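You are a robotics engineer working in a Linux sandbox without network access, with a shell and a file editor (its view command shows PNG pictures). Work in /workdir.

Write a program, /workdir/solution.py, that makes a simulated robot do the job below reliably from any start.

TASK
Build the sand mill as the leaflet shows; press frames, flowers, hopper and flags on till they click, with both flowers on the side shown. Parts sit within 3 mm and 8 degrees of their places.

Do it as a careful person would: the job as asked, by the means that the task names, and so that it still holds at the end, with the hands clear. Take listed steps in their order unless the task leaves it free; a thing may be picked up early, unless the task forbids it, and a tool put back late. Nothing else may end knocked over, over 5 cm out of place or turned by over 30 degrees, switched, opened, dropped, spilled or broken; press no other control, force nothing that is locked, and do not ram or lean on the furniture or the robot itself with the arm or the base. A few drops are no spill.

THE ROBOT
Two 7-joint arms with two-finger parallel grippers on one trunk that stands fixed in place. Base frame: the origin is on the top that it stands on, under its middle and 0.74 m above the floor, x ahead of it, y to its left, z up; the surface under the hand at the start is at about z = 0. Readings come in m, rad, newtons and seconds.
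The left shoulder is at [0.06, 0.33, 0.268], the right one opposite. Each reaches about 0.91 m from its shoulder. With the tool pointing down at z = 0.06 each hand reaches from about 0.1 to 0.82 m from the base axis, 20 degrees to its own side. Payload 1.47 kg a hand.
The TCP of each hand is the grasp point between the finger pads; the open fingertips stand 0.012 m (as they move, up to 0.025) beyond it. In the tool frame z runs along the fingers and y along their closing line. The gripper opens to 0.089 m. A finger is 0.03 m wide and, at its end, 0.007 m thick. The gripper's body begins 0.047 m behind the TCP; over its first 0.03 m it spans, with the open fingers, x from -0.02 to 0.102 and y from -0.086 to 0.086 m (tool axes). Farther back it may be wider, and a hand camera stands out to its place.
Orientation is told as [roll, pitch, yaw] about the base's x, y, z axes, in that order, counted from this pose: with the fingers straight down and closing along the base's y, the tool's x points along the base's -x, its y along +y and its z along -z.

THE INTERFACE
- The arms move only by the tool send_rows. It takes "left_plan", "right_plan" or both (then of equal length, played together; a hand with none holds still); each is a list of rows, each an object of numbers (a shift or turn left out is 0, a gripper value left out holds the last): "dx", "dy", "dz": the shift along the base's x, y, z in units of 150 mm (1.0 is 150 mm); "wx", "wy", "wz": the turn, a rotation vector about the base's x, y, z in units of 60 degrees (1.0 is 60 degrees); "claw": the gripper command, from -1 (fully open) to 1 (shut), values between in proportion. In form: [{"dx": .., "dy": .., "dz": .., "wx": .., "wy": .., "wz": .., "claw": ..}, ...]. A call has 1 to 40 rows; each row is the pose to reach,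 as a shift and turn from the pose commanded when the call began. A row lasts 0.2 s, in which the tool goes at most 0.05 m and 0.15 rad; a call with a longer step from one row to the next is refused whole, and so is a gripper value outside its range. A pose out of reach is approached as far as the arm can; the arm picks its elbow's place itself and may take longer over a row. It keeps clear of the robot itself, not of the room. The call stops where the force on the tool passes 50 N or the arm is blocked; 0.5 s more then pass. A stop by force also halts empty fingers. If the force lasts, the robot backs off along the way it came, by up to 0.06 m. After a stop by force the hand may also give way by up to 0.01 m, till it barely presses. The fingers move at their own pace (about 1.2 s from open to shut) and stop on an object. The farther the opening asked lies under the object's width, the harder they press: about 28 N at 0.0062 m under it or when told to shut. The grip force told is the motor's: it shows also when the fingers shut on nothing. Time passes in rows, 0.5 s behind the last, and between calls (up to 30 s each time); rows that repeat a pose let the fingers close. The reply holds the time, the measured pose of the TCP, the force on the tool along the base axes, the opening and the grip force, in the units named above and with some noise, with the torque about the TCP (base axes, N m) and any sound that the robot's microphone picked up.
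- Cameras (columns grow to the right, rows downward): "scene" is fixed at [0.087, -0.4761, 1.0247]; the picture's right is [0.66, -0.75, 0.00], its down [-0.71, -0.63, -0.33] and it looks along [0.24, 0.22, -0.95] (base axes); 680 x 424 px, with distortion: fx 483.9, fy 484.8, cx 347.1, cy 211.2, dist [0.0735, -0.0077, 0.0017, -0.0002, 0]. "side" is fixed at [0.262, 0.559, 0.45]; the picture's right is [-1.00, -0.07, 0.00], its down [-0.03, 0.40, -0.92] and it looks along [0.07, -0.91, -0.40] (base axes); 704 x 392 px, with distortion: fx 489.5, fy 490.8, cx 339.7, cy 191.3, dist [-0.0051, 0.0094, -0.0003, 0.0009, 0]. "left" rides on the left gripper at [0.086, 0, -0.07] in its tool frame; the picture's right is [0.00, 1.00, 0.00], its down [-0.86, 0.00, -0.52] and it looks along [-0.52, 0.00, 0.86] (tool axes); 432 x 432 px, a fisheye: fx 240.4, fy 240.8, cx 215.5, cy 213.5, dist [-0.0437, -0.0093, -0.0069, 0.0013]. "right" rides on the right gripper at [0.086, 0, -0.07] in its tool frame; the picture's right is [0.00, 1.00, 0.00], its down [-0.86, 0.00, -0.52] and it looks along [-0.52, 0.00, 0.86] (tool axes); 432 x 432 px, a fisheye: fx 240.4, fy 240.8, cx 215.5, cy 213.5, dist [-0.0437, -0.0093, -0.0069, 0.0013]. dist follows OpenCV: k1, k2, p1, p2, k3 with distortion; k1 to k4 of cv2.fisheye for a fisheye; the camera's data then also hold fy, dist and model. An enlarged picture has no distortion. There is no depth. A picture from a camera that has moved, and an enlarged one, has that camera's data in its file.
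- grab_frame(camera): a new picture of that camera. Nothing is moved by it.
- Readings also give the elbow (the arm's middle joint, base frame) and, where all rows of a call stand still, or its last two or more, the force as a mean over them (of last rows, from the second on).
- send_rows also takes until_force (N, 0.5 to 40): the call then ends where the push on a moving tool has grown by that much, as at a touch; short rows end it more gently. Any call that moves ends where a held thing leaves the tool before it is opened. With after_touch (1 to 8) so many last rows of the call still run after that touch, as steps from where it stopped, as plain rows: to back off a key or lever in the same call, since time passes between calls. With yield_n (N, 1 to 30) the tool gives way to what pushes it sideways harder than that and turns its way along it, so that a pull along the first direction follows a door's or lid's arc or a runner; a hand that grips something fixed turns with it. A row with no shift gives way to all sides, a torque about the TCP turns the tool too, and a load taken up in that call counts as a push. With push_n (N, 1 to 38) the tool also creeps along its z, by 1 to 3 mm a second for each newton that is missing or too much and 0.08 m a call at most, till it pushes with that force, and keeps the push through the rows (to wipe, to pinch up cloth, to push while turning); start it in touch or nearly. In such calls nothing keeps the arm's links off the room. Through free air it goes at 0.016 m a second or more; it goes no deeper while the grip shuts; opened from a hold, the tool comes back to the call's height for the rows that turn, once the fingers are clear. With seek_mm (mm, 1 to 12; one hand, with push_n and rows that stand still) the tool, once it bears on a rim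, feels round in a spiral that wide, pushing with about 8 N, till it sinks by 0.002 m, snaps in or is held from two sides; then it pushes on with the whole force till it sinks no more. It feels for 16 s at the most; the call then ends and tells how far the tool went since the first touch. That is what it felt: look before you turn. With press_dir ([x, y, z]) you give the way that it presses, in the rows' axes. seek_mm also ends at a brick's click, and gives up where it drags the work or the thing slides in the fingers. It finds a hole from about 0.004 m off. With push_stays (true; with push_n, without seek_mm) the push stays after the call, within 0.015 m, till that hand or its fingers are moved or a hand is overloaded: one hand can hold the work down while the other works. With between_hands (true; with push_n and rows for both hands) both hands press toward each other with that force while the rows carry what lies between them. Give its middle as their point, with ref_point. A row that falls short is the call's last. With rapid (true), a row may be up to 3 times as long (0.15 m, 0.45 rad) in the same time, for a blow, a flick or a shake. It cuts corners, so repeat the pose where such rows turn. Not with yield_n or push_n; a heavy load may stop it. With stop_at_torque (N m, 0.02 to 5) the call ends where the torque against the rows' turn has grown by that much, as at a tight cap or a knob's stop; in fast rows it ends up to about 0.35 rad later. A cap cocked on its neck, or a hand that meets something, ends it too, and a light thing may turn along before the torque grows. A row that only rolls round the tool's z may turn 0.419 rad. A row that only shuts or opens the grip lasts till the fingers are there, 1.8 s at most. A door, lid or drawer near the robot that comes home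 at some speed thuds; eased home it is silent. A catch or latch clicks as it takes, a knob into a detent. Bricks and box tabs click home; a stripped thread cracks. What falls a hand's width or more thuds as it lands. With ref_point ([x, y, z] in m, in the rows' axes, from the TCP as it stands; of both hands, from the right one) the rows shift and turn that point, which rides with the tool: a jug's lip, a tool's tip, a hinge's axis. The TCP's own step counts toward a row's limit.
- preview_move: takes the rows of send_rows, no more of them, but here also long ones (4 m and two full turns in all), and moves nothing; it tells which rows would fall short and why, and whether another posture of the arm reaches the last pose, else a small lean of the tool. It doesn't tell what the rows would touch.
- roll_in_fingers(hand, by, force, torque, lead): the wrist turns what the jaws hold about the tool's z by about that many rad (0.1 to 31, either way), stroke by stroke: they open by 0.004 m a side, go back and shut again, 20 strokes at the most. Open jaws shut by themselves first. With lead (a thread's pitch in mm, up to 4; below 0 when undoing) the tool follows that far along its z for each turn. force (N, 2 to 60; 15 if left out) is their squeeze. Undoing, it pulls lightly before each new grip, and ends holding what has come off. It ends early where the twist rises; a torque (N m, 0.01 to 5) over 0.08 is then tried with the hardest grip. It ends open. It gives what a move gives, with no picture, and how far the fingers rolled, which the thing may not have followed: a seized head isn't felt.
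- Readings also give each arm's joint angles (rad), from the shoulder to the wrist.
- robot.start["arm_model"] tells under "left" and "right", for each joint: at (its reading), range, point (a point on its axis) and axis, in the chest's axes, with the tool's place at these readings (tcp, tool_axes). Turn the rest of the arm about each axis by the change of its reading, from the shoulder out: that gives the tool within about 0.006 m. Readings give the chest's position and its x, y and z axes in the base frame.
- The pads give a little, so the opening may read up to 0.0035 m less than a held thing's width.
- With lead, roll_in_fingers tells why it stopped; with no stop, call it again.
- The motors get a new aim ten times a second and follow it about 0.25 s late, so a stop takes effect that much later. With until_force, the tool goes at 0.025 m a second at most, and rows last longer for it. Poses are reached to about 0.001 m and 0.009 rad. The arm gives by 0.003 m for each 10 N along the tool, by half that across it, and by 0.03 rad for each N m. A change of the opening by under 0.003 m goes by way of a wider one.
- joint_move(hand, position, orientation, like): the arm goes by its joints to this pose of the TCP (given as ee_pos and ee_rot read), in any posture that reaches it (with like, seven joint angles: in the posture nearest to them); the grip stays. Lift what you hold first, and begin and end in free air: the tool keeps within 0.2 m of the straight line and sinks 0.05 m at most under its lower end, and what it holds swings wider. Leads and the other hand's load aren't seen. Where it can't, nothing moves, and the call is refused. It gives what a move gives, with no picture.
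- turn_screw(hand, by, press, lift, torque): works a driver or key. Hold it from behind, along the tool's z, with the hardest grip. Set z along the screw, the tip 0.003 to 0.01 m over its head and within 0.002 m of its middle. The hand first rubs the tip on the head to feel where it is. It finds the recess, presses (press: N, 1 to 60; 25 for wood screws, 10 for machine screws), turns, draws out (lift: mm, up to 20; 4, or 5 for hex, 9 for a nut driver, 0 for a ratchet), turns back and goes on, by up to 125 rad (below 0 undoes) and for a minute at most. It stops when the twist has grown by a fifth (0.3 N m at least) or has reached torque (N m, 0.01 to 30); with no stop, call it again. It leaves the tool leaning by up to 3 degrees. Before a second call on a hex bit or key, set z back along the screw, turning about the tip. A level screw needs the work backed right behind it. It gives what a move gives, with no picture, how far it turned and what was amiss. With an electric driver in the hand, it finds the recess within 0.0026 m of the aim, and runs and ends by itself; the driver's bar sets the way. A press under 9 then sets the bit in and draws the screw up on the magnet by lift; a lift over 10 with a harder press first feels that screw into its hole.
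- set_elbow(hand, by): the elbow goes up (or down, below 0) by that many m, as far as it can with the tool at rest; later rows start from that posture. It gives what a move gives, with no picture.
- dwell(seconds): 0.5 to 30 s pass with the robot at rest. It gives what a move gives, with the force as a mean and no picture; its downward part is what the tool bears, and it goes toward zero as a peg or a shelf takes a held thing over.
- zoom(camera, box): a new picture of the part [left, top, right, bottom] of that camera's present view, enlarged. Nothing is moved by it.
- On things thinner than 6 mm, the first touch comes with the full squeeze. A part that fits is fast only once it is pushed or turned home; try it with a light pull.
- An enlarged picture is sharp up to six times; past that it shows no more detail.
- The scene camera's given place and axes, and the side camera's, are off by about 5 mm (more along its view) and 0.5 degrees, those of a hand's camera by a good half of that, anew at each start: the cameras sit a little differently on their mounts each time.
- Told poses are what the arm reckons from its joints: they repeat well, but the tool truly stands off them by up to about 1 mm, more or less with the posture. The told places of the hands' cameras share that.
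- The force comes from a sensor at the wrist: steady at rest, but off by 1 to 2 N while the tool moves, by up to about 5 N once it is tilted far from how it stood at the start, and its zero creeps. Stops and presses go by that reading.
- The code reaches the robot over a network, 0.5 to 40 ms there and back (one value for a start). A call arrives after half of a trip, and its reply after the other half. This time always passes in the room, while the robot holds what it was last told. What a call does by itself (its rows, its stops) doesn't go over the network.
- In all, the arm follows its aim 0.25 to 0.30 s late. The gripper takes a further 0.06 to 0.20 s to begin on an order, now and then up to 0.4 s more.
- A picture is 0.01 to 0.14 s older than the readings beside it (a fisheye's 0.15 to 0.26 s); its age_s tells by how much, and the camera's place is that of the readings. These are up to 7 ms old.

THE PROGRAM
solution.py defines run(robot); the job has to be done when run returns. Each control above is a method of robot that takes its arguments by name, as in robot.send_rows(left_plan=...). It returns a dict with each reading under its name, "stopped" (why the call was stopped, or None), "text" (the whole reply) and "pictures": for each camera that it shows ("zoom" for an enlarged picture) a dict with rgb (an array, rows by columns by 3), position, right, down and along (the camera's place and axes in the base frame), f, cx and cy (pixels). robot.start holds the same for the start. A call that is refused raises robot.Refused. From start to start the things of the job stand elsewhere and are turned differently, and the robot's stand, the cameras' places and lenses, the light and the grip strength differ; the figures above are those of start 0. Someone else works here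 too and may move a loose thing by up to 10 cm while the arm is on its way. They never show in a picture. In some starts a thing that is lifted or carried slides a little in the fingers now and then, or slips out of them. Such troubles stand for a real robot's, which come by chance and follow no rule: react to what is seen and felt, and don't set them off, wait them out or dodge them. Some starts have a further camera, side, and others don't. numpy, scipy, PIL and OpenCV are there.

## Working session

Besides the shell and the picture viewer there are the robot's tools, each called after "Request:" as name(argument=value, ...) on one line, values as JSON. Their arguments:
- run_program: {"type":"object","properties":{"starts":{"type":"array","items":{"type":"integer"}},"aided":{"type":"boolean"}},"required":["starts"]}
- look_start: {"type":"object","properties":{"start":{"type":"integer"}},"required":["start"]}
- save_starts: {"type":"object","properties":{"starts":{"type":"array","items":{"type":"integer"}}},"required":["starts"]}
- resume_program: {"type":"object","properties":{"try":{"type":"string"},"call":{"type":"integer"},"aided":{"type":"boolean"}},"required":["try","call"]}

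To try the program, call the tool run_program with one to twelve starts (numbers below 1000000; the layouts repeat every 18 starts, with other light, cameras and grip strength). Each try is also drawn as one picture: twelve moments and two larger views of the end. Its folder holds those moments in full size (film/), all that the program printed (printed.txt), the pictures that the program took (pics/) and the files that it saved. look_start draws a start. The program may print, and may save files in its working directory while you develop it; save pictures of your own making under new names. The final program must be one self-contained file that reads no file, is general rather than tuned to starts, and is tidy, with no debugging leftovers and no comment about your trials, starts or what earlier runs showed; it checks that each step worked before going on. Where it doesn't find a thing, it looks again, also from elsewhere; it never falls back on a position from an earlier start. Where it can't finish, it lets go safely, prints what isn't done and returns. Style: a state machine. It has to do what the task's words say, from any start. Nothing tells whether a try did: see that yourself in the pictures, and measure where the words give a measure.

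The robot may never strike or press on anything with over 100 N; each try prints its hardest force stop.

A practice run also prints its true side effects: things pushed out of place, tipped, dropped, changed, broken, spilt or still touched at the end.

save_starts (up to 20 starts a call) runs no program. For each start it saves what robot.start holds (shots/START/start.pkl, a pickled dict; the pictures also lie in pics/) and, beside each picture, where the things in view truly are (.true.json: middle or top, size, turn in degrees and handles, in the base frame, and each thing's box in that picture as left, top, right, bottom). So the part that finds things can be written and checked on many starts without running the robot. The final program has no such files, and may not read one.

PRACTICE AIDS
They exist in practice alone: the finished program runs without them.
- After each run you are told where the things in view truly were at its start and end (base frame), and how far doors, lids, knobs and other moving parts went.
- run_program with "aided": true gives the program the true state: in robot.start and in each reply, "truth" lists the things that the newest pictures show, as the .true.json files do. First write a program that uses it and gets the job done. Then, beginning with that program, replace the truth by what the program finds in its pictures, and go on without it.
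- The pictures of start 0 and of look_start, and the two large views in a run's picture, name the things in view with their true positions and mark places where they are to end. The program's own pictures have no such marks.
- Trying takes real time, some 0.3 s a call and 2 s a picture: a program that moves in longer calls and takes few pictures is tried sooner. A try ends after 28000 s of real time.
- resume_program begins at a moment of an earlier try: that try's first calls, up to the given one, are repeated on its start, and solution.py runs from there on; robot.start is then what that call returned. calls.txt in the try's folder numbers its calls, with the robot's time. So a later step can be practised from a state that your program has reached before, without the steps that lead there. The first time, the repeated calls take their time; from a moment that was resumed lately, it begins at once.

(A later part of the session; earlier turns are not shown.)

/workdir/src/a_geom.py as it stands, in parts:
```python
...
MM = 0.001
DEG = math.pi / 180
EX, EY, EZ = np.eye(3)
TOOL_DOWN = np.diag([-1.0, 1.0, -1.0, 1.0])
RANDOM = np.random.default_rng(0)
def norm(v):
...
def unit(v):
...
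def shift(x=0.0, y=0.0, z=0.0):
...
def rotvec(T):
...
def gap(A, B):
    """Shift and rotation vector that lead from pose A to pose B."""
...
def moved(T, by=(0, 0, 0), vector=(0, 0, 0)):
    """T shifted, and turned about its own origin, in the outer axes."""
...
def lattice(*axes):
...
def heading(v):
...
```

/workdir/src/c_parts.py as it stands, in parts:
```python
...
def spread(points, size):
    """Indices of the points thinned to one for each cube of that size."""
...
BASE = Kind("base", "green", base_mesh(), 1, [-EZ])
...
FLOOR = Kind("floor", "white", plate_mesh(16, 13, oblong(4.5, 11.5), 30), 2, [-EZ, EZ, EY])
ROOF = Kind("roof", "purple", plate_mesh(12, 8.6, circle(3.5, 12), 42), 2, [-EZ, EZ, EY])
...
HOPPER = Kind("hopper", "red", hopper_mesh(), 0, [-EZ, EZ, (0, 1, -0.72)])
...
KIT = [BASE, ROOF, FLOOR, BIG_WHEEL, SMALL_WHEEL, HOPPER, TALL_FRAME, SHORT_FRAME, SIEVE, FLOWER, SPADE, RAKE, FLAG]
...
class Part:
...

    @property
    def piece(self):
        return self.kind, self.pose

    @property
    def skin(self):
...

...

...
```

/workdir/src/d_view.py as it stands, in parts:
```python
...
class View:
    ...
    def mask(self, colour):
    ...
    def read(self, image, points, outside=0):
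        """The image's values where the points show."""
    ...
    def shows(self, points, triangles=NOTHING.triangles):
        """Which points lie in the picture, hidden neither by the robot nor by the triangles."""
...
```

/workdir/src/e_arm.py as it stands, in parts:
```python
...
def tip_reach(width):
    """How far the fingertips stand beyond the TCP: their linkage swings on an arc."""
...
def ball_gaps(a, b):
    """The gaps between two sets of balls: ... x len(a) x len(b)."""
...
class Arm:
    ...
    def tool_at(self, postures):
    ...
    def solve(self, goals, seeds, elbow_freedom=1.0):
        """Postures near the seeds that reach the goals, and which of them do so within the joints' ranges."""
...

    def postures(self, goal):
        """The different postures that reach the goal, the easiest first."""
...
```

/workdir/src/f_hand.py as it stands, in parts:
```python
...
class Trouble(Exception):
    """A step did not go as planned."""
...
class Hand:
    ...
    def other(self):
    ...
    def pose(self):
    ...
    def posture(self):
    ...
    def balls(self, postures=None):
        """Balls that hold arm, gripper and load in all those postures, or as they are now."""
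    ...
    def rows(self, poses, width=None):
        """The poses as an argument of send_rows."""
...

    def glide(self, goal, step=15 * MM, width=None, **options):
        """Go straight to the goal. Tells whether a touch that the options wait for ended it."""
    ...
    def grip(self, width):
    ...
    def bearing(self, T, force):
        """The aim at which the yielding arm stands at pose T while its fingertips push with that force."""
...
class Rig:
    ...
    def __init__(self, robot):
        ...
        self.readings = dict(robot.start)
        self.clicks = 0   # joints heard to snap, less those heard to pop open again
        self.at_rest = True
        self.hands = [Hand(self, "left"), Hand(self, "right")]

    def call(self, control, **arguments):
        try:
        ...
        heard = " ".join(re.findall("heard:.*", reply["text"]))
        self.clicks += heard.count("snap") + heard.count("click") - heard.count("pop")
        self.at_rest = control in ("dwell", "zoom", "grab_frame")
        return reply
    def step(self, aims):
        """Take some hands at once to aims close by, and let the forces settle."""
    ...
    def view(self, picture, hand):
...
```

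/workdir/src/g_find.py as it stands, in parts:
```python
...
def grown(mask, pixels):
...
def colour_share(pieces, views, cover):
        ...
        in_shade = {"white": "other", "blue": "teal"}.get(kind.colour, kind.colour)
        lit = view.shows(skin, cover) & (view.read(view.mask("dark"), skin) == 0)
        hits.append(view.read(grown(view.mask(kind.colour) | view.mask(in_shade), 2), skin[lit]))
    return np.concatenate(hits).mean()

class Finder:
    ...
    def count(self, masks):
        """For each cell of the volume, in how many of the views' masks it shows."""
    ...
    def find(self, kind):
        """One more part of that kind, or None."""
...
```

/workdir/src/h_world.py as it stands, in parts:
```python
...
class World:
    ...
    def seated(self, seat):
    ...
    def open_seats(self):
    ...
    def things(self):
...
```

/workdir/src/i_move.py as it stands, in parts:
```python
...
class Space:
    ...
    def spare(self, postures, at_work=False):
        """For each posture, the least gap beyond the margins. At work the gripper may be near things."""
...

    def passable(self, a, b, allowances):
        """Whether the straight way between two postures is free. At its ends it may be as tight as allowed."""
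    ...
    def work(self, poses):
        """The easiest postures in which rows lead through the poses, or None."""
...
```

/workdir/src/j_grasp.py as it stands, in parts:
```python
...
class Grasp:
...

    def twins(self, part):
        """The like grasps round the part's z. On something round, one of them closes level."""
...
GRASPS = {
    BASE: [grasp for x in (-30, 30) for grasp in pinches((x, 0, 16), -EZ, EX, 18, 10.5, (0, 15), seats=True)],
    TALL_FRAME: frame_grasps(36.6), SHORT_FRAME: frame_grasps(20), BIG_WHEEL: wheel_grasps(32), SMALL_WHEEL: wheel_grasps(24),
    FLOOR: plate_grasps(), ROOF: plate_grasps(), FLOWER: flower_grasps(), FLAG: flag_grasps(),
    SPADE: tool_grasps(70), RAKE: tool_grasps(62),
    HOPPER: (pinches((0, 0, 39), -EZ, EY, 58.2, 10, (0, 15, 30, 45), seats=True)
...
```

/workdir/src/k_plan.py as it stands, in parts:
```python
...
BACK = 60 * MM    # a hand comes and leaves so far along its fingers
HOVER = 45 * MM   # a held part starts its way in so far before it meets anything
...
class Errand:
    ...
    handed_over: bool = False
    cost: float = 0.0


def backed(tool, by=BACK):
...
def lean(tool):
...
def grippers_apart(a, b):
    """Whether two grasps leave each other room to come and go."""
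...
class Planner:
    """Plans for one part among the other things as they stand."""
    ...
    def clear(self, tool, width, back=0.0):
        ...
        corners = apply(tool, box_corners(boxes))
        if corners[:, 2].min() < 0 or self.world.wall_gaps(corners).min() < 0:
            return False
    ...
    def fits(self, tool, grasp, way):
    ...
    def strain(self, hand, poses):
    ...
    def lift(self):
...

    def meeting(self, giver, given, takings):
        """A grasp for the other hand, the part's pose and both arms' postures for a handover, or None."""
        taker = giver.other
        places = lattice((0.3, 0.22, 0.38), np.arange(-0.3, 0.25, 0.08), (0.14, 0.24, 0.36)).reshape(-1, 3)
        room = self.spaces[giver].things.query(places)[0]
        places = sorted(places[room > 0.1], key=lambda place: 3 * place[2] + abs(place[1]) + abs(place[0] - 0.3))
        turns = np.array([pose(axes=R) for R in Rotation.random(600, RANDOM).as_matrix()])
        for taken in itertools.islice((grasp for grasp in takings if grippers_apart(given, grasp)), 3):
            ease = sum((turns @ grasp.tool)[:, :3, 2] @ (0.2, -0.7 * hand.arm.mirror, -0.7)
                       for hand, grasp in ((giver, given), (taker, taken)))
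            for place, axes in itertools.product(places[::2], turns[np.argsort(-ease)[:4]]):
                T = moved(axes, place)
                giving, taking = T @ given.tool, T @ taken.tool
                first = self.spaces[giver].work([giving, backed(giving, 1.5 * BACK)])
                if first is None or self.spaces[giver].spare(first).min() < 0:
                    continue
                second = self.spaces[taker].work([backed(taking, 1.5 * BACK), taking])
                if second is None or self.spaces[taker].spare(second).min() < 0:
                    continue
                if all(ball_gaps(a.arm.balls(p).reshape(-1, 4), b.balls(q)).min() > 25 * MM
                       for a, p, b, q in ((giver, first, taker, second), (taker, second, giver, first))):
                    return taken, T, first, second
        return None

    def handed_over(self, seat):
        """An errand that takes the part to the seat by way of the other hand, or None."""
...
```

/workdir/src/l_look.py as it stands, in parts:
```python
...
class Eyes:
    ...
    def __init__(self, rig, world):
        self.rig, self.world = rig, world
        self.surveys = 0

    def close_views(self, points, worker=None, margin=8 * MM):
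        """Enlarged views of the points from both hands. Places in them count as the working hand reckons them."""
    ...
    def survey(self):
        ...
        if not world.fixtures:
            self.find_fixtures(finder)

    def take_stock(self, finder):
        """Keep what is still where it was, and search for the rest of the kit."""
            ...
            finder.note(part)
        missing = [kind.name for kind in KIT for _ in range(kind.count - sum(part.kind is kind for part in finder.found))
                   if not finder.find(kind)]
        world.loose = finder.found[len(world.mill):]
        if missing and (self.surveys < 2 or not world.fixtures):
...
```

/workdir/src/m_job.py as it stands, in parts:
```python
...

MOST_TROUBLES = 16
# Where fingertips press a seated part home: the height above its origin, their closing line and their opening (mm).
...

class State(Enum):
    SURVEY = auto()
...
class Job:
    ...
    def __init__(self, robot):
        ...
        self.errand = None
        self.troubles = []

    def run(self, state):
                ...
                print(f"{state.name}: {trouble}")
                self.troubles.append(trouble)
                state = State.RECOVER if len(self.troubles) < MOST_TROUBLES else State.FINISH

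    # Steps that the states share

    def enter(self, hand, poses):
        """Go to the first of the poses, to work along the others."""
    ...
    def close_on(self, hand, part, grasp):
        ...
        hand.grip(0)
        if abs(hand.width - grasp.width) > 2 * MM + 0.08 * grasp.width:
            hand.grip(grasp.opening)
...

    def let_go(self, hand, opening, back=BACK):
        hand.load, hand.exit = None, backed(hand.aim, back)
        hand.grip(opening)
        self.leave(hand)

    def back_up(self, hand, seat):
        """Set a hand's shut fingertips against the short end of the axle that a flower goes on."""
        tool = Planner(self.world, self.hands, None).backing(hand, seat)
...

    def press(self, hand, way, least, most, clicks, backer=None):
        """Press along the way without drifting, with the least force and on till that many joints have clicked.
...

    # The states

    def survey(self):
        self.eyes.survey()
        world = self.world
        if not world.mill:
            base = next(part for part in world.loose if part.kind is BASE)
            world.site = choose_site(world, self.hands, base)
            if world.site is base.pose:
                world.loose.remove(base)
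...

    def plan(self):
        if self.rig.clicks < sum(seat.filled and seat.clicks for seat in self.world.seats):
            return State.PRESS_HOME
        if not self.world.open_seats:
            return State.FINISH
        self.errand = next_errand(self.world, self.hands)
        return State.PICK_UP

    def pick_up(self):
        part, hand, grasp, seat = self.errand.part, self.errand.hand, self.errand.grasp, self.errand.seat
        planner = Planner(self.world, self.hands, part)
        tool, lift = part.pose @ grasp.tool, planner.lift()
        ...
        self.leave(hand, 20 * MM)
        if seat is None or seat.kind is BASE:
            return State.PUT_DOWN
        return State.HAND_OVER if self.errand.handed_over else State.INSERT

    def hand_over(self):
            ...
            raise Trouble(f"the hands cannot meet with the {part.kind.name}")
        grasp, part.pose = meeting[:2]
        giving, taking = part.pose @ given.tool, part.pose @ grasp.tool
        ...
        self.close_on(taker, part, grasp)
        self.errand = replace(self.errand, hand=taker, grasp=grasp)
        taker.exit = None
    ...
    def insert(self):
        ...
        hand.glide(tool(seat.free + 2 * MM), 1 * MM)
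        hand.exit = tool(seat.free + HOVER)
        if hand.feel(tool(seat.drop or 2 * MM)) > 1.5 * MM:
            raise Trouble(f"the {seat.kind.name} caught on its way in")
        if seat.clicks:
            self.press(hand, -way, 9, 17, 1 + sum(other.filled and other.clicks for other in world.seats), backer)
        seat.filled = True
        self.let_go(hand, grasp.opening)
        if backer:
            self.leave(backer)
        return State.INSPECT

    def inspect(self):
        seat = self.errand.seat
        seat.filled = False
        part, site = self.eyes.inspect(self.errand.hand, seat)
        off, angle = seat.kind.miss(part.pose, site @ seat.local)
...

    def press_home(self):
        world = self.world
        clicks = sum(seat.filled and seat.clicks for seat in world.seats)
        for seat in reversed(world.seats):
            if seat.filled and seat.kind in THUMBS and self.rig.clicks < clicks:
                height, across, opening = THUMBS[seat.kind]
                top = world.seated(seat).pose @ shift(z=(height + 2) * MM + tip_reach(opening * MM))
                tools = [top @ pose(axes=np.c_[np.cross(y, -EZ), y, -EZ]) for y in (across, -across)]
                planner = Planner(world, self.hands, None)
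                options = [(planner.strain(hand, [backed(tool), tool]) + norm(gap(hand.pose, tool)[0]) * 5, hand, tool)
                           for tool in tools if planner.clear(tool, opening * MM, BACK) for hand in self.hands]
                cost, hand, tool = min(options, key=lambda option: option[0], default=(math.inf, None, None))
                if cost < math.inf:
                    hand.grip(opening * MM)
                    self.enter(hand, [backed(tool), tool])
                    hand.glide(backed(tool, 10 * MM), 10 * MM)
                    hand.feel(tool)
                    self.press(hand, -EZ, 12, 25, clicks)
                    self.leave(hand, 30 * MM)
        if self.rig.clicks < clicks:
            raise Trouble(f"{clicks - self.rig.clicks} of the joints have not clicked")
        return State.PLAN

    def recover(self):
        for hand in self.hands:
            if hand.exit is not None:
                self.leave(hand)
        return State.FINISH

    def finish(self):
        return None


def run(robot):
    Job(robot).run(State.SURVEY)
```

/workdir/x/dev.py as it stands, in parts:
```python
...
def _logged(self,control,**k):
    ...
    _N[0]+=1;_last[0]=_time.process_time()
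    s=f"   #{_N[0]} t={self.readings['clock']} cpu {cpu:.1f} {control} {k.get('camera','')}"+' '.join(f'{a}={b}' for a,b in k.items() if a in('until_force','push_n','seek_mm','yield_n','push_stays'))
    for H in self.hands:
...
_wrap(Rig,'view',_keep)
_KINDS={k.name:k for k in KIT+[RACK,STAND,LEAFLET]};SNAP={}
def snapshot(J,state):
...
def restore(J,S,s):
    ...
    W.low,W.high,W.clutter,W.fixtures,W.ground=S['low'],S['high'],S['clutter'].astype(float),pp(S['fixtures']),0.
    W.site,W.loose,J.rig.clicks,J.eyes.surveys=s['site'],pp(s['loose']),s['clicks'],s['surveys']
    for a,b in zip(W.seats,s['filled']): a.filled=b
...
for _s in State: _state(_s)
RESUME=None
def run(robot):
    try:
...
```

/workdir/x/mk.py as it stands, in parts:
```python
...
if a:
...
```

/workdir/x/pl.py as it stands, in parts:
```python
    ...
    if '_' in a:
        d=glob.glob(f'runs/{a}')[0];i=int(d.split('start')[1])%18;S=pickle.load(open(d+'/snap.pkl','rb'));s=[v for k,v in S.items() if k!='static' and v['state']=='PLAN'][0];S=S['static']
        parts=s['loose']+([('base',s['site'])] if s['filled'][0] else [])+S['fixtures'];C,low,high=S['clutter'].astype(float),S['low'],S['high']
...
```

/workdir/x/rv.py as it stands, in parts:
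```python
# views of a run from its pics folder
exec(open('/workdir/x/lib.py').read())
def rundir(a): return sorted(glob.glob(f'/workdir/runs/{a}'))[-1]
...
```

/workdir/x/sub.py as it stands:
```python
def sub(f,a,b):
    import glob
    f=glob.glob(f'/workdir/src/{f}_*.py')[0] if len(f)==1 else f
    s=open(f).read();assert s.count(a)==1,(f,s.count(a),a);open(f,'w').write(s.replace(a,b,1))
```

```bash
cd /workdir && rm -rf runs/034*/pics runs/034*/calls.txt; head -c 60000 runs/034*/out.txt > /tmp/o && cp /tmp/o runs/034_start11/out.txt; cat > x/ld.py <<'EOF'
# load(run, call) -> Job restored from a snapshot
exec(open('/workdir/x/lib.py').read());exec(open('/workdir/x/why.py').read())
_d=open('/workdir/x/dev.py').read();exec(_d[_d.index('_KINDS={'):_d.index('HOOK=[')])
def load(run,call=None,state='PLAN'):
    d=sorted(glob.glob(f'/workdir/runs/{run}'))[-1];S=pickle.load(open(d+'/snap.pkl','rb'))
    if call is None: call=[k for k,v in S.items() if k!='static' and v['state']==state][-1]
    class Rb: start=start(int(d.split('start')[1])%18)
    J=Job(Rb);restore(J,S['static'],S[call]);J.rig.readings.update(S[call]['readings']);return J
def whypick(J,part,n=6):
    P=Planner(J.world,J.hands,part);lift=P.lift();print(part.kind.name,P3(part.pose),'lift',lift[2]);k=0
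    for g in GRASPS[part.kind]:
        for t in g.twins(part):
            T=part.pose@t.tool
            if lean(T)<65*DEG and k<n:
                f=P.fits(T,t,lift);print(' ',P3(T@TOOL_DOWN),'seats',g.seats,'fits',f)
                if f:
                    k+=1
                    for h in J.hands: print('  ',h.name);explain(P.spaces[h],[backed(T),T,moved(T,lift)])
    return P
EOF
timeout 120 python3 - <<'EOF'
exec(open('x/ld.py').read())
J=load('033_start11');W=J.world;p=[p for p in W.loose if p.kind is ROOF][0];P=whypick(J,p,2)
seat=W.open_seats[0];g=GRASPS[ROOF][4];T=W.seated(seat).pose@g.tool
print(P3(T),P.fits(T,g,EZ*.05),[P.placing(h,g,seat)[0] for h in J.hands],len(W.clutter),[P3(f.pose) for f in W.fixtures])
c=W.clutter;print(np.unique((c[:,:2]/.04).round()*.04,axis=0).T,c[:,2].max())
J=load('033_start2');W=J.world;p=[p for p in W.loose if p.kind is FLOOR][0];P=whypick(J,p,5)
EOF
cp runs/033_start0/fit007.jpg m0.jpg
```

```text
roof (357.1 -217.2 -0.6 | 0.1 -0.1 173.7) lift 0.05975982470847617
  (367.6 -218.3 26.1 | 0.2 -30.1 173.6) seats True fits False
  (346.6 -216.0 26.1 | -0.2 -29.9 -6.3) seats True fits False
  (367.6 -218.3 26.1 | -0.2 30.1 -6.4) seats True fits False
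  (346.6 -216.0 26.1 | 0.2 29.9 173.7) seats True fits False
  (362.6 -217.7 24.9 | 0.1 -15.1 173.6) seats True fits False
  (351.6 -216.5 24.9 | -0.1 -14.9 -6.3) seats True fits False
  (362.6 -217.7 24.9 | -0.1 15.1 -6.4) seats True fits False
  (351.6 -216.5 24.9 | 0.1 14.9 173.7) seats True fits False
  (357.1 -217.1 22.0 | 0.1 -0.1 173.7) seats True fits False
  (357.1 -217.1 22.0 | -0.1 0.1 -6.3) seats True fits False
  (357.1 -217.1 22.0 | -0.1 0.1 -6.3) seats True fits False
  (357.1 -217.1 22.0 | 0.1 -0.1 173.7) seats True fits False
  (351.6 -216.5 24.9 | 0.1 14.9 173.7) seats True fits False
  (362.6 -217.7 24.9 | -0.1 15.1 -6.4) seats True fits False
  (351.6 -216.5 24.9 | -0.1 -14.9 -6.3) seats True fits False
  (362.6 -217.7 24.9 | 0.1 -15.1 173.6) seats True fits False
  (346.6 -216.0 26.1 | 0.2 29.9 173.7) seats True fits False
  (367.6 -218.3 26.1 | -0.2 30.1 -6.4) seats True fits False
  (346.6 -216.0 26.1 | -0.2 -29.9 -6.3) seats True fits False
  (367.6 -218.3 26.1 | 0.2 -30.1 173.6) seats True fits False
  (357.1 -217.1 22.0 | 0.1 -0.1 173.7) seats True fits False
  (357.1 -217.1 22.0 | -0.1 0.1 -6.3) seats True fits False
  (357.1 -217.1 22.0 | -0.1 0.1 -6.3) seats True fits False
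  (357.1 -217.1 22.0 | 0.1 -0.1 173.7) seats True fits False
  (349.7 -216.3 26.1 | 0.2 -30.1 173.6) seats True fits False
  (364.5 -218.0 26.1 | -0.2 -29.9 -6.3) seats True fits False
  (349.7 -216.3 26.1 | -0.2 30.1 -6.4) seats True fits False
  (364.5 -218.0 26.1 | 0.2 29.9 173.7) seats True fits False
  (344.7 -215.8 24.9 | 0.1 -15.1 173.6) seats True fits False
  (369.5 -218.5 24.8 | -0.1 -14.9 -6.3) seats True fits False
  (344.7 -215.8 24.9 | -0.1 15.1 -6.4) seats True fits False
  (369.5 -218.5 24.8 | 0.1 14.9 173.7) seats True fits False
  (339.2 -215.2 22.0 | 0.1 -0.1 173.7) seats True fits False
  (375.0 -219.1 21.9 | -0.1 0.1 -6.3) seats True fits False
  (339.2 -215.2 22.0 | -0.1 0.1 -6.3) seats True fits False
  (375.0 -219.1 21.9 | 0.1 -0.1 173.7) seats True fits False
  (333.8 -214.5 24.9 | 0.1 14.9 173.7) seats True fits False
  (380.4 -219.7 24.8 | -0.1 15.1 -6.4) seats True fits False
  (333.8 -214.5 24.9 | -0.1 -14.9 -6.3) seats True fits False
  (380.4 -219.7 24.8 | 0.1 -15.1 173.6) seats True fits False
  (328.7 -214.0 26.2 | 0.2 29.9 173.7) seats True fits False
  (385.5 -220.3 26.1 | -0.2 30.1 -6.4) seats True fits False
  (328.7 -214.0 26.2 | -0.2 -29.9 -6.3) seats True fits False
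  (385.5 -220.3 26.1 | 0.2 -30.1 173.6) seats True fits False
  (339.2 -215.2 22.0 | 0.1 -0.1 173.7) seats True fits False
  (375.0 -219.1 21.9 | -0.1 0.1 -6.3) seats True fits False
  (339.2 -215.2 22.0 | -0.1 0.1 -6.3) seats True fits False
  (375.0 -219.1 21.9 | 0.1 -0.1 173.7) seats True fits False
(313.2 -53.8 192.3 | -180.0 0.0 93.0) True [np.float64(0.04243822092513287), np.float64(0.06355206597202562)] 9431 ['(511.3 -69.3 -0.0 | 0.1 0.1 -0.0)', '(394.7 165.0 0.0 | 0.0 0.0 0.0)', '(389.8 -394.4 0.0 | 0.0 0.0 0.0)']
[[0.2  0.2  0.2  0.2  0.2  0.2  0.2  0.2  0.2  0.24 0.24 0.24 0.24 0.24 0.24 0.24 0.24 0.24 0.28 0.28 0.28 0.32 0.32 0.32 0.32 0.32 0.32 0.32 0.32 0.32 0.32 0.32 0.32
  0.36 0.36 0.36 0.36 0.36 0.36 0.36 0.36 0.36 0.36 0.4  0.4  0.4  0.4  0.4  0.4  0.4  0.4  0.4  0.4  0.44 0.44 0.44 0.44 0.44 0.52 0.52 0.52 0.52 0.52 0.52 0.52 0.52
  0.52 0.52 0.52 0.56 0.56 0.56 0.56 0.56 0.56 0.56 0.6  0.6  0.6  0.6  0.6  0.6  0.6  0.6  0.64 0.64 0.64 0.64 0.64 0.64 0.64 0.64 0.68 0.68 0.68 0.68 0.68 0.68 0.68
  0.68 0.68 0.68 0.72 0.72 0.72 0.72 0.72 0.72 0.72 0.72 0.72 0.72 0.72]
 [0.48 0.52 0.56 0.6  0.64 0.68 0.72 0.76 0.8  0.48 0.52 0.56 0.6  0.64 0.68 0.72 0.76 0.8  0.32 0.36 0.4  0.36 0.4  0.44 0.48 0.52 0.56 0.6  0.64 0.68 0.72 0.76 0.8
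  0.44 0.48 0.52 0.56 0.6  0.64 0.68 0.72 0.76 0.8  0.44 0.48 0.52 0.56 0.6  0.64 0.68 0.72 0.76 0.8  0.64 0.68 0.72 0.76 0.8  0.4  0.44 0.48 0.52 0.56 0.6  0.64 0.68
  0.72 0.76 0.8  0.4  0.6  0.64 0.68 0.72 0.76 0.8  0.4  0.44 0.6  0.64 0.68 0.72 0.76 0.8  0.4  0.44 0.6  0.64 0.68 0.72 0.76 0.8  0.4  0.44 0.48 0.56 0.6  0.64 0.68
  0.72 0.76 0.8  0.4  0.44 0.48 0.52 0.56 0.6  0.64 0.68 0.72 0.76 0.8 ]] 0.31591796875
floor (107.5 -69.7 -0.8 | 0.0 -0.0 66.4) lift 0.04584864135853559
  (103.2 -79.4 26.0 | 0.0 -30.0 66.3) seats True fits False
  (111.7 -60.0 26.0 | -0.0 -30.0 -113.6) seats True fits False
  (103.2 -79.4 26.0 | -0.0 30.0 -113.7) seats True fits False
  (111.7 -60.0 26.0 | 0.0 30.0 66.4) seats True fits False
  (105.3 -74.8 24.7 | 0.0 -15.0 66.4) seats True fits False
  (109.7 -64.7 24.7 | -0.0 -15.0 -113.6) seats True fits False
  (105.3 -74.8 24.7 | -0.0 15.0 -113.6) seats True fits False
  (109.7 -64.7 24.7 | 0.0 15.0 66.4) seats True fits False
  (107.5 -69.7 21.8 | 0.0 -0.0 66.4) seats True fits False
  (107.5 -69.7 21.8 | -0.0 0.0 -113.6) seats True fits False
  (107.5 -69.7 21.8 | -0.0 0.0 -113.6) seats True fits False
  (107.5 -69.7 21.8 | 0.0 -0.0 66.4) seats True fits False
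  (109.7 -64.7 24.7 | 0.0 15.0 66.4) seats True fits False
  (105.3 -74.8 24.7 | -0.0 15.0 -113.6) seats True fits False
  (109.7 -64.7 24.7 | -0.0 -15.0 -113.6) seats True fits False
  (105.3 -74.8 24.7 | 0.0 -15.0 66.4) seats True fits False
  (111.7 -60.0 26.0 | 0.0 30.0 66.4) seats True fits False
  (103.2 -79.4 26.0 | -0.0 30.0 -113.7) seats True fits False
  (111.7 -60.0 26.0 | -0.0 -30.0 -113.6) seats True fits False
  (103.2 -79.4 26.0 | 0.0 -30.0 66.3) seats True fits False
  (107.5 -69.7 21.8 | 0.0 -0.0 66.4) seats True fits False
  (107.5 -69.7 21.8 | -0.0 0.0 -113.6) seats True fits False
  (107.5 -69.7 21.8 | -0.0 0.0 -113.6) seats True fits False
  (107.5 -69.7 21.8 | 0.0 -0.0 66.4) seats True fits False
  (110.5 -63.0 26.0 | 0.0 -30.0 66.3) seats True fits False
  (104.5 -76.5 26.0 | -0.0 -30.0 -113.6) seats True fits False
  (110.5 -63.0 26.0 | -0.0 30.0 -113.7) seats True fits False
  (104.5 -76.5 26.0 | 0.0 30.0 66.4) seats True fits False
  (112.5 -58.3 24.7 | 0.0 -15.0 66.4) seats True fits False
  (102.5 -81.2 24.7 | -0.0 -15.0 -113.6) seats True fits False
  (112.5 -58.3 24.7 | -0.0 15.0 -113.6) seats True fits False
  (102.5 -81.2 24.7 | 0.0 15.0 66.4) seats True fits False
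  (114.7 -53.2 21.8 | 0.0 -0.0 66.4) seats True fits False
  (100.3 -86.2 21.8 | -0.0 0.0 -113.6) seats True fits False
  (114.7 -53.2 21.8 | -0.0 0.0 -113.6) seats True fits False
  (100.3 -86.2 21.8 | 0.0 -0.0 66.4) seats True fits False
  (116.9 -48.2 24.7 | 0.0 15.0 66.4) seats True fits False
  (98.1 -91.3 24.7 | -0.0 15.0 -113.6) seats True fits False
  (116.9 -48.2 24.7 | -0.0 -15.0 -113.6) seats True fits False
  (98.1 -91.3 24.7 | 0.0 -15.0 66.4) seats True fits False
  (119.0 -43.5 26.0 | 0.0 30.0 66.4) seats True fits False
  (96.0 -95.9 25.9 | -0.0 30.0 -113.7) seats True fits False
  (119.0 -43.5 26.0 | -0.0 -30.0 -113.6) seats True fits False
  (96.0 -95.9 25.9 | 0.0 -30.0 66.3) seats True fits False
  (114.7 -53.2 21.8 | 0.0 -0.0 66.4) seats True fits False
  (100.3 -86.2 21.8 | -0.0 0.0 -113.6) seats True fits False
  (114.7 -53.2 21.8 | -0.0 0.0 -113.6) seats True fits False
  (100.3 -86.2 21.8 | 0.0 -0.0 66.4) seats True fits False
```

View /workdir/m0.jpg

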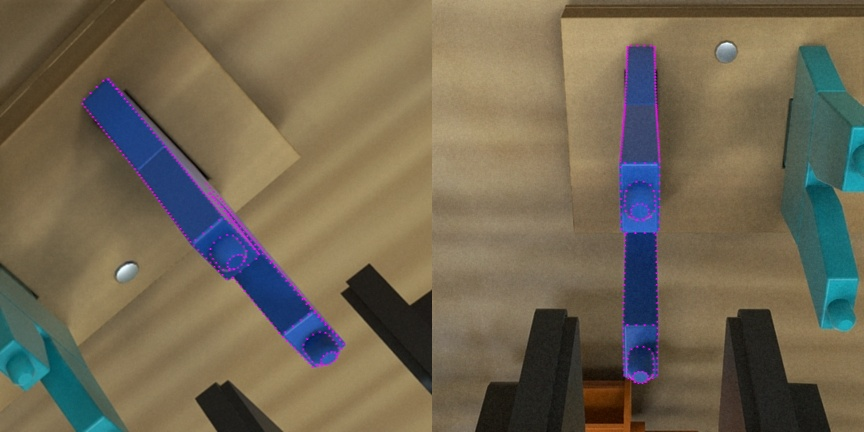

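```bash
cd /workdir && cat > /tmp/e.py <<'EOF'
exec(open('x/sub.py').read())
def between(f,a,b,new):
    import glob
    f=glob.glob(f'/workdir/src/{f}_*.py')[0];s=open(f).read();i=s.index(a);j=s.index(b,i+1);open(f,'w').write(s[:i]+new+s[j:])
open('x/sub.py','a').write('''
def between(f,a,b,new):
    import glob
    f=glob.glob(f'/workdir/src/{f}_*.py')[0];s=open(f).read();i=s.index(a);j=s.index(b,i+1) if b else len(s);open(f,'w').write(s[:i]+new+s[j:])
''')
sub('g','''        lit = view.shows(skin, cover) & (view.read(view.mask("dark"), skin) == 0)
        hits.append(view.read(grown(view.mask(kind.colour) | view.mask(in_shade), 2), skin[lit]))
''','''        lit = skin[view.shows(skin, cover) & (view.read(view.mask("dark"), skin) == 0)]
        lit = lit[spread(unit(lit - view.eye), kind.radius / 10 / norm(skin[0] - view.eye))]
        hits.append(view.read(grown(view.mask(kind.colour) | view.mask(in_shade), 2), lit))
''')
sub('k','corners[:, 2].min() < 0 or','corners[:, 2].min() < -1.2 * MM or')
# batched postures
between('e','    def postures(self, goal):',None,'''    def choices(self, goals):
        """For each of many goals nine postures, and their strains: infinite where they do not reach it."""
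        way = goals[:, :3, 3] - 0.2 * goals[:, :3, 2] - self.shoulder
        seeds = np.array([(heading(to) * self.mirror - 0.7 * elbow, 0, elbow, 2, roll, 1.2, 0)
                          for to in way for elbow in (0, -0.7, 0.7) for roll in (0, -1.6, 1.6)])
        goals = np.repeat(goals, 9, 0)
        left_over = rotvec(self.tool_at(seeds)[:, :3, :3].swapaxes(1, 2) @ goals[:, :3, :3])[:, 2]
        seeds[:, 6] = left_over * np.sign(self.axes[6] @ self.tool[:3, 2])
        q, good = self.solve(goals, seeds, elbow_freedom=0.15)
        return q.reshape(-1, 9, 7), np.where(good, self.strain(q), np.inf).reshape(-1, 9)

    def postures(self, goal):
        """The different postures that reach the goal, the easiest first."""
        (q,), (strains,) = self.choices(goal[None])
        q = q[np.argsort(strains)[:np.isfinite(strains).sum()]]
        return [p for i, p in enumerate(q) if not (np.abs(q[:i] - p).max(1, initial=0) < 0.3).any()]


''')
sub('i','''    def passable(self''','''    def strains(self, goals, at_work=False):
        """For each of many poses, the strain of the easiest free posture."""
        postures, strains = self.arm.choices(goals)
        reached = np.isfinite(strains)
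        if reached.any():
            strains[reached] += np.where(self.spare(postures[reached], at_work) > 0, 0, np.inf)
        return strains.min(1)

    def passable(self''')
between('k','    def meeting(self','    def handed_over','''    def meeting(self, giver, given, takings):
        """A grasp for the other hand and the part's pose for a handover, or None."""
        taker = giver.other
        places = lattice((0.22, 0.3, 0.38), np.arange(-0.3, 0.25, 0.08), (0.14, 0.24, 0.36)).reshape(-1, 3)
        room = self.spaces[giver].things.query(places)[0]
        places = sorted(places[room > 0.11], key=lambda place: place[2] + abs(place[1]) + abs(place[0] - 0.3))[:20]
        turns = np.array([pose(axes=R) for R in Rotation.random(600, RANDOM).as_matrix()])
        for taken in itertools.islice((grasp for grasp in takings if grippers_apart(given, grasp)), 3):
            grasps = {giver: given, taker: taken}
            ease = sum((turns @ grasp.tool)[:, :3, 2] @ (0.2, -0.7 * hand.arm.mirror, -0.7) for hand, grasp in grasps.items())
            poses = np.array([moved(axes, place) for place in places for axes in turns[np.argsort(-ease)[:3]]])
            costs = 4 * poses[:, 2, 3] + sum(self.spaces[hand].strains(poses @ grasp.tool) for hand, grasp in grasps.items())
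            for T in poses[np.argsort(costs)[:min(8, np.isfinite(costs).sum())]]:
                giving, taking = T @ given.tool, T @ taken.tool
                paths = {giver: self.spaces[giver].work([giving, backed(giving, 1.5 * BACK)]),
                         taker: self.spaces[taker].work([backed(taking, 1.5 * BACK), taking])}
                if all(path is not None and self.spaces[hand].spare(path).min() > 0 for hand, path in paths.items()) and all(
                        ball_gaps(hand.arm.balls(path), hand.other.balls(paths[hand.other])).min() > 30 * MM
                        for hand, path in paths.items()):
                    return taken, T
        return None

''')
sub('f','''    def glide(self, goal, step=15 * MM, width=None, **options):''','''    def lift_off(self, width):
        """End a push: let the strain go where the tool stands, and back away along the fingers."""
        poses = [self.pose, self.pose @ shift(z=-4 * MM), self.pose @ shift(z=-10 * MM)]
        self.aim = self.pose if self.rig.call("send_rows", **self.rows(poses, width))["stopped"] else poses[-1]

    def glide(self, goal, step=15 * MM, width=None, **options):''')
between('m','MOST_TROUBLES','class State','''MOST_TROUBLES = 24


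''')
between('m','    def let_go(','    def back_up','''    def let_go(self, hand, opening, back=BACK):
        hand.grip(opening)
        hand.load, hand.exit = None, backed(hand.pose, back)
        hand.lift_off(opening)
        self.leave(hand)

''')
between('m','    def press(self','    # The states','''    def press(self, hand, way, most, done, backer=None, rocking=()):
        """Press along the way without drifting, ever harder, till it is done or the force is at its most.

        A backer holds still against the push. With the most force, the hand also tries the rocking shifts.
        """
        sides = {hand: way, backer: -way} if backer else {hand: way}
        self.rig.call("dwell", seconds=0.5)
        starts, zero, force, depth = {h: h.aim for h in sides}, hand.force, 0.0, 0.0
        rocking = list(rocking)
        for _ in range(14 + len(rocking)):
            at_most = force > 0.9 * most
            if done() or depth > 7 * MM or at_most and not rocking:
                break
            load, onward = min(1.35 * force + 1.2, most), way * (depth + 0.4 * MM) + (rocking.pop() if at_most else 0)
            self.rig.step({h: h.bearing(moved(starts[h], onward * (h is hand)), side * load) for h, side in sides.items()})
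            force, depth = max(0.0, (zero - hand.force) @ way), gap(starts[hand], hand.pose)[0] @ way

''')
sub('f','''        self.clicks = 0   # joints heard to snap, less those heard to pop open again
''','''        self.snaps = self.pops = 0   # how often joints were heard to click, and to come open again
''')
sub('f','''        self.clicks += heard.count("snap") + heard.count("click") - heard.count("pop")
''','''        self.snaps += heard.count("snap") + heard.count("click")
        self.pops += heard.count("pop")
''')
sub('f','''    def call(self, control''','''    @property
    def clicks(self):
        return self.snaps - self.pops

    def call(self, control''')
sub('x/dev.py','W.site,W.loose,J.rig.clicks,','W.site,W.loose,J.rig.snaps,')
between('m','    def plan(self','    def pick_up','''    def plan(self):
        if not self.world.open_seats:
            return State.PRESS_HOME
        self.errand = next_errand(self.world, self.hands)
        return State.PICK_UP

''')
sub('m','grasp, part.pose = meeting[:2]','grasp, part.pose = meeting')
sub('m','self.errand = replace(self.errand, hand=taker, grasp=grasp)','self.errand = replace(self.errand, hand=taker, grasp=grasp, handed_over=False)')
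between('m','        if seat.clicks:\n','    def inspect(self','''        if seat.clicks:
            self.press(hand, -way, 17, lambda: self.rig.snaps > snaps, backer)
        if backer:
            self.rig.step({hand: hand.pose, backer: backer.pose})
        self.let_go(hand, grasp.opening)
        if backer:
            self.leave(backer)
        return State.INSPECT

''')
sub('m','''        hand.exit = tool(seat.free + HOVER)
''','''        hand.exit, snaps = tool(seat.free + HOVER), self.rig.snaps
''')
sub('m','''        seat.filled = False
''','')
between('m','    def press_home','def run(robot)','''    def press_home(self):
        """Joints of the tower that came open under later work are pressed shut through the hopper's rim."""
        if not self.open_joints():
            return State.FINISH
        world, opening = self.world, 45 * MM
        seat = next(seat for seat in world.seats if seat.kind is HOPPER)
        above_rim = shift(z=49.5 * MM + tip_reach(opening))
        planner = Planner(world, self.hands, None)
        options = [(planner.strain(hand, [backed(tool), tool]) + RANDOM.random() / 2, hand, tool) for hand in self.hands
                   for tool in world.seated(seat).pose @ above_rim @ ROOF.twins @ TOOL_DOWN]
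        _, hand, tool = min(options, key=lambda option: option[0])
        hand.grip(opening)
        self.enter(hand, [backed(tool), tool])
        hand.glide(backed(tool, 25 * MM))
        tool = moved(tool, gap(world.seated(seat).pose, self.eyes.inspect(hand, seat)[0].pose)[0])
        hand.glide(backed(tool, 4 * MM), 5 * MM)
        hand.glide(tool, 1 * MM)
        rocking = np.array([(0, 0), (0, -1), (0, 1), (-1, 0), (1, 0)]) * MM @ world.site[:3, :2].T
        self.press(hand, -EZ, 40, lambda: not self.open_joints(), rocking=rocking)
        hand.lift_off(opening + 4 * MM)
        self.leave(hand)
        if self.open_joints():
            raise Trouble(f"{self.open_joints()} of the joints are still open")
        return State.FINISH

    def recover(self):
        """Get the hands out, then try again, put the load down or look the table over."""
        for hand in self.hands:
            if hand.load and not self.errand.grasp.closed_at(hand.width):
                hand.load, self.eyes.stale = None, True
                hand.grip(self.errand.grasp.opening)
            if hand.exit is not None:
                hand.exit, way_out = None, hand.exit
                hand.glide(way_out, 10 * MM)
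        if not any(hand.load for hand in self.hands):
            return State.SURVEY if self.eyes.stale else State.PLAN
        self.errand.failures += 1
        if self.errand.failures % 2 == 0 and self.eyes.stale:
            return State.SURVEY
        return self.with_load()

    def finish(self):
        return None


''')
sub('m','''        if seat is None or seat.kind is BASE:
            return State.PUT_DOWN
        return State.HAND_OVER if self.errand.handed_over else State.INSERT
''','''        return self.with_load()
''')
sub('m','''        part, hand, grasp, seat = self.errand.part, self.errand.hand, self.errand.grasp, self.errand.seat
        planner''','''        part, hand, grasp = self.errand.part, self.errand.hand, self.errand.grasp
        planner''')
sub('m','''    def enter(self''','''    def open_joints(self):
        return max(0, sum(seat.filled and seat.clicks for seat in self.world.seats) - self.rig.clicks)

    def with_load(self):
        """The next state while a hand holds the errand's part."""
        if self.errand.failures > 2:
            self.errand.seat = None
        if self.errand.seat is None or self.errand.part.kind is BASE:
            return State.PUT_DOWN
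        return State.HAND_OVER if self.errand.handed_over else State.INSERT

    def enter(self''')
sub('m','''                self.troubles.append(trouble)
                state = State.RECOVER if len(self.troubles) < MOST_TROUBLES else State.FINISH
''','''                self.troubles += 1
                self.eyes.stale |= isinstance(trouble, Lost)
                state = State.RECOVER if self.troubles < MOST_TROUBLES else State.FINISH
''')
sub('m','self.troubles = []','self.troubles = 0')
sub('m','''        world = self.world
        if not world.mill:
''','''        world = self.world
        if any(hand.load for hand in self.hands):
            return self.with_load()
        if not world.mill:
''')
sub('m','if abs(hand.width - grasp.width) > 2 * MM + 0.08 * grasp.width:','if not grasp.closed_at(hand.width):')
sub('j','''    def twins(self, part):''','''    def closed_at(self, width):
        """Whether fingers that have stopped at that width hold the part as meant."""
        return abs(width - self.width) < 2 * MM + 0.08 * self.width

    def twins(self, part):''')
sub('k','''    cost: float = 0.0
''','''    cost: float = 0.0
    failures: int = 0
''')
sub('l','''        self.surveys = 0
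''','''        self.surveys = 0
        self.stale = True   # whether something has gone astray since the last survey
''')
sub('l','''            self.find_fixtures(finder)
''','''            self.find_fixtures(finder)
        self.stale = False
''')
sub('l','''        missing = [kind.name for kind in KIT for _ in range(kind.count - sum(part.kind is kind for part in finder.found))
                   if not finder.find(kind)]
''','''        known = [part.kind for part in finder.found + [hand.load for hand in self.rig.hands if hand.load]]
        missing = [kind.name for kind in KIT for _ in range(kind.count - known.count(kind)) if not finder.find(kind)]
''')
sub('x/dev.py','RESUME=None','RESUME=None;MOST_TROUBLES=4')
EOF
python3 /tmp/e.py && python3 x/mk.py && (OMP_NUM_THREADS=1 timeout 100 python3 x/pl.py 033_start11 > /tmp/a.txt 2>&1 & OMP_NUM_THREADS=1 timeout 100 python3 x/pl.py 033_start2 > /tmp/b.txt 2>&1; wait); cat /tmp/a.txt /tmp/b.txt
```

```text
0 site (351.0 -245.4 -0.0 | -0.0 0.0 -88.7) base (351.0 -245.4 -0.0 | -0.0 0.0 -88.7) 2s
  flag:r>ASIDE(15°,0.7,1s)  blue:r(1°,0.1,2s)  blue:l(1°,0.2,1s)  yellow:l(0°,0.1,0s)  floor:r(0°,1.2,3s)  teal:r(0°,0.1,3s)  teal:r(0°,0.1,1s)  orange:r(0°,0.2,0s)  roof:r(1°,1.3,3s)  flower:r(15°,5.1,3s)  flower:r(29°,5.5,1s)  rake:r(14°,1.5,2s)  spade:r(25°,2.4,1s)  hopper:r(15°,1.7,9s)5 site (300.0 -53.1 0.0 | 0.0 0.0 -90.0) base (243.6 -53.1 -0.0 | 0.0 0.0 -95.8) 3s
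  base:l(0°,0.2,1s)  blue:l(1°,0.1,3s)  blue:l(1°,0.2,1s)  yellow:r(0°,0.1,0s)  floor:r(2°,0.1,2s)  teal:l(0°,0.2,2s)  teal:l(2°,0.2,1s)  orange:r(4°,0.1,0s)  roof:l>ASIDE(0°,0.1,81s)Traceback (most recent call last):
  File "/tmp/e.py", line 18, in <module>
    between('e','    def postures(self, goal):',None,'''    def choices(self, goals):
    ~~~~~~~^^^^^^^^^^^^^^^^^^^^^^^^^^^^^^^^^^^^^^^^^^^^^^^^^^^^^^^^^^^^^^^^^^^^^^^^^^
            """For each of many goals nine postures, and their strains: infinite where they do not reach it."""
            ^^^^^^^^^^^^^^^^^^^^^^^^^^^^^^^^^^^^^^^^^^^^^^^^^^^^^^^^^^^^^^^^^^^^^^^^^^^^^^^^^^^^^^^^^^^^^^^^^^^
    ...<15 lines>...
    
    
    ''')
    ^^^^
  File "/tmp/e.py", line 4, in between
    f=glob.glob(f'/workdir/src/{f}_*.py')[0];s=open(f).read();i=s.index(a);j=s.index(b,i+1);open(f,'w').write(s[:i]+new+s[j:])
                                                                             ~~~~~~~^^^^^^^
TypeError: index() argument 1 must be str, not None
```

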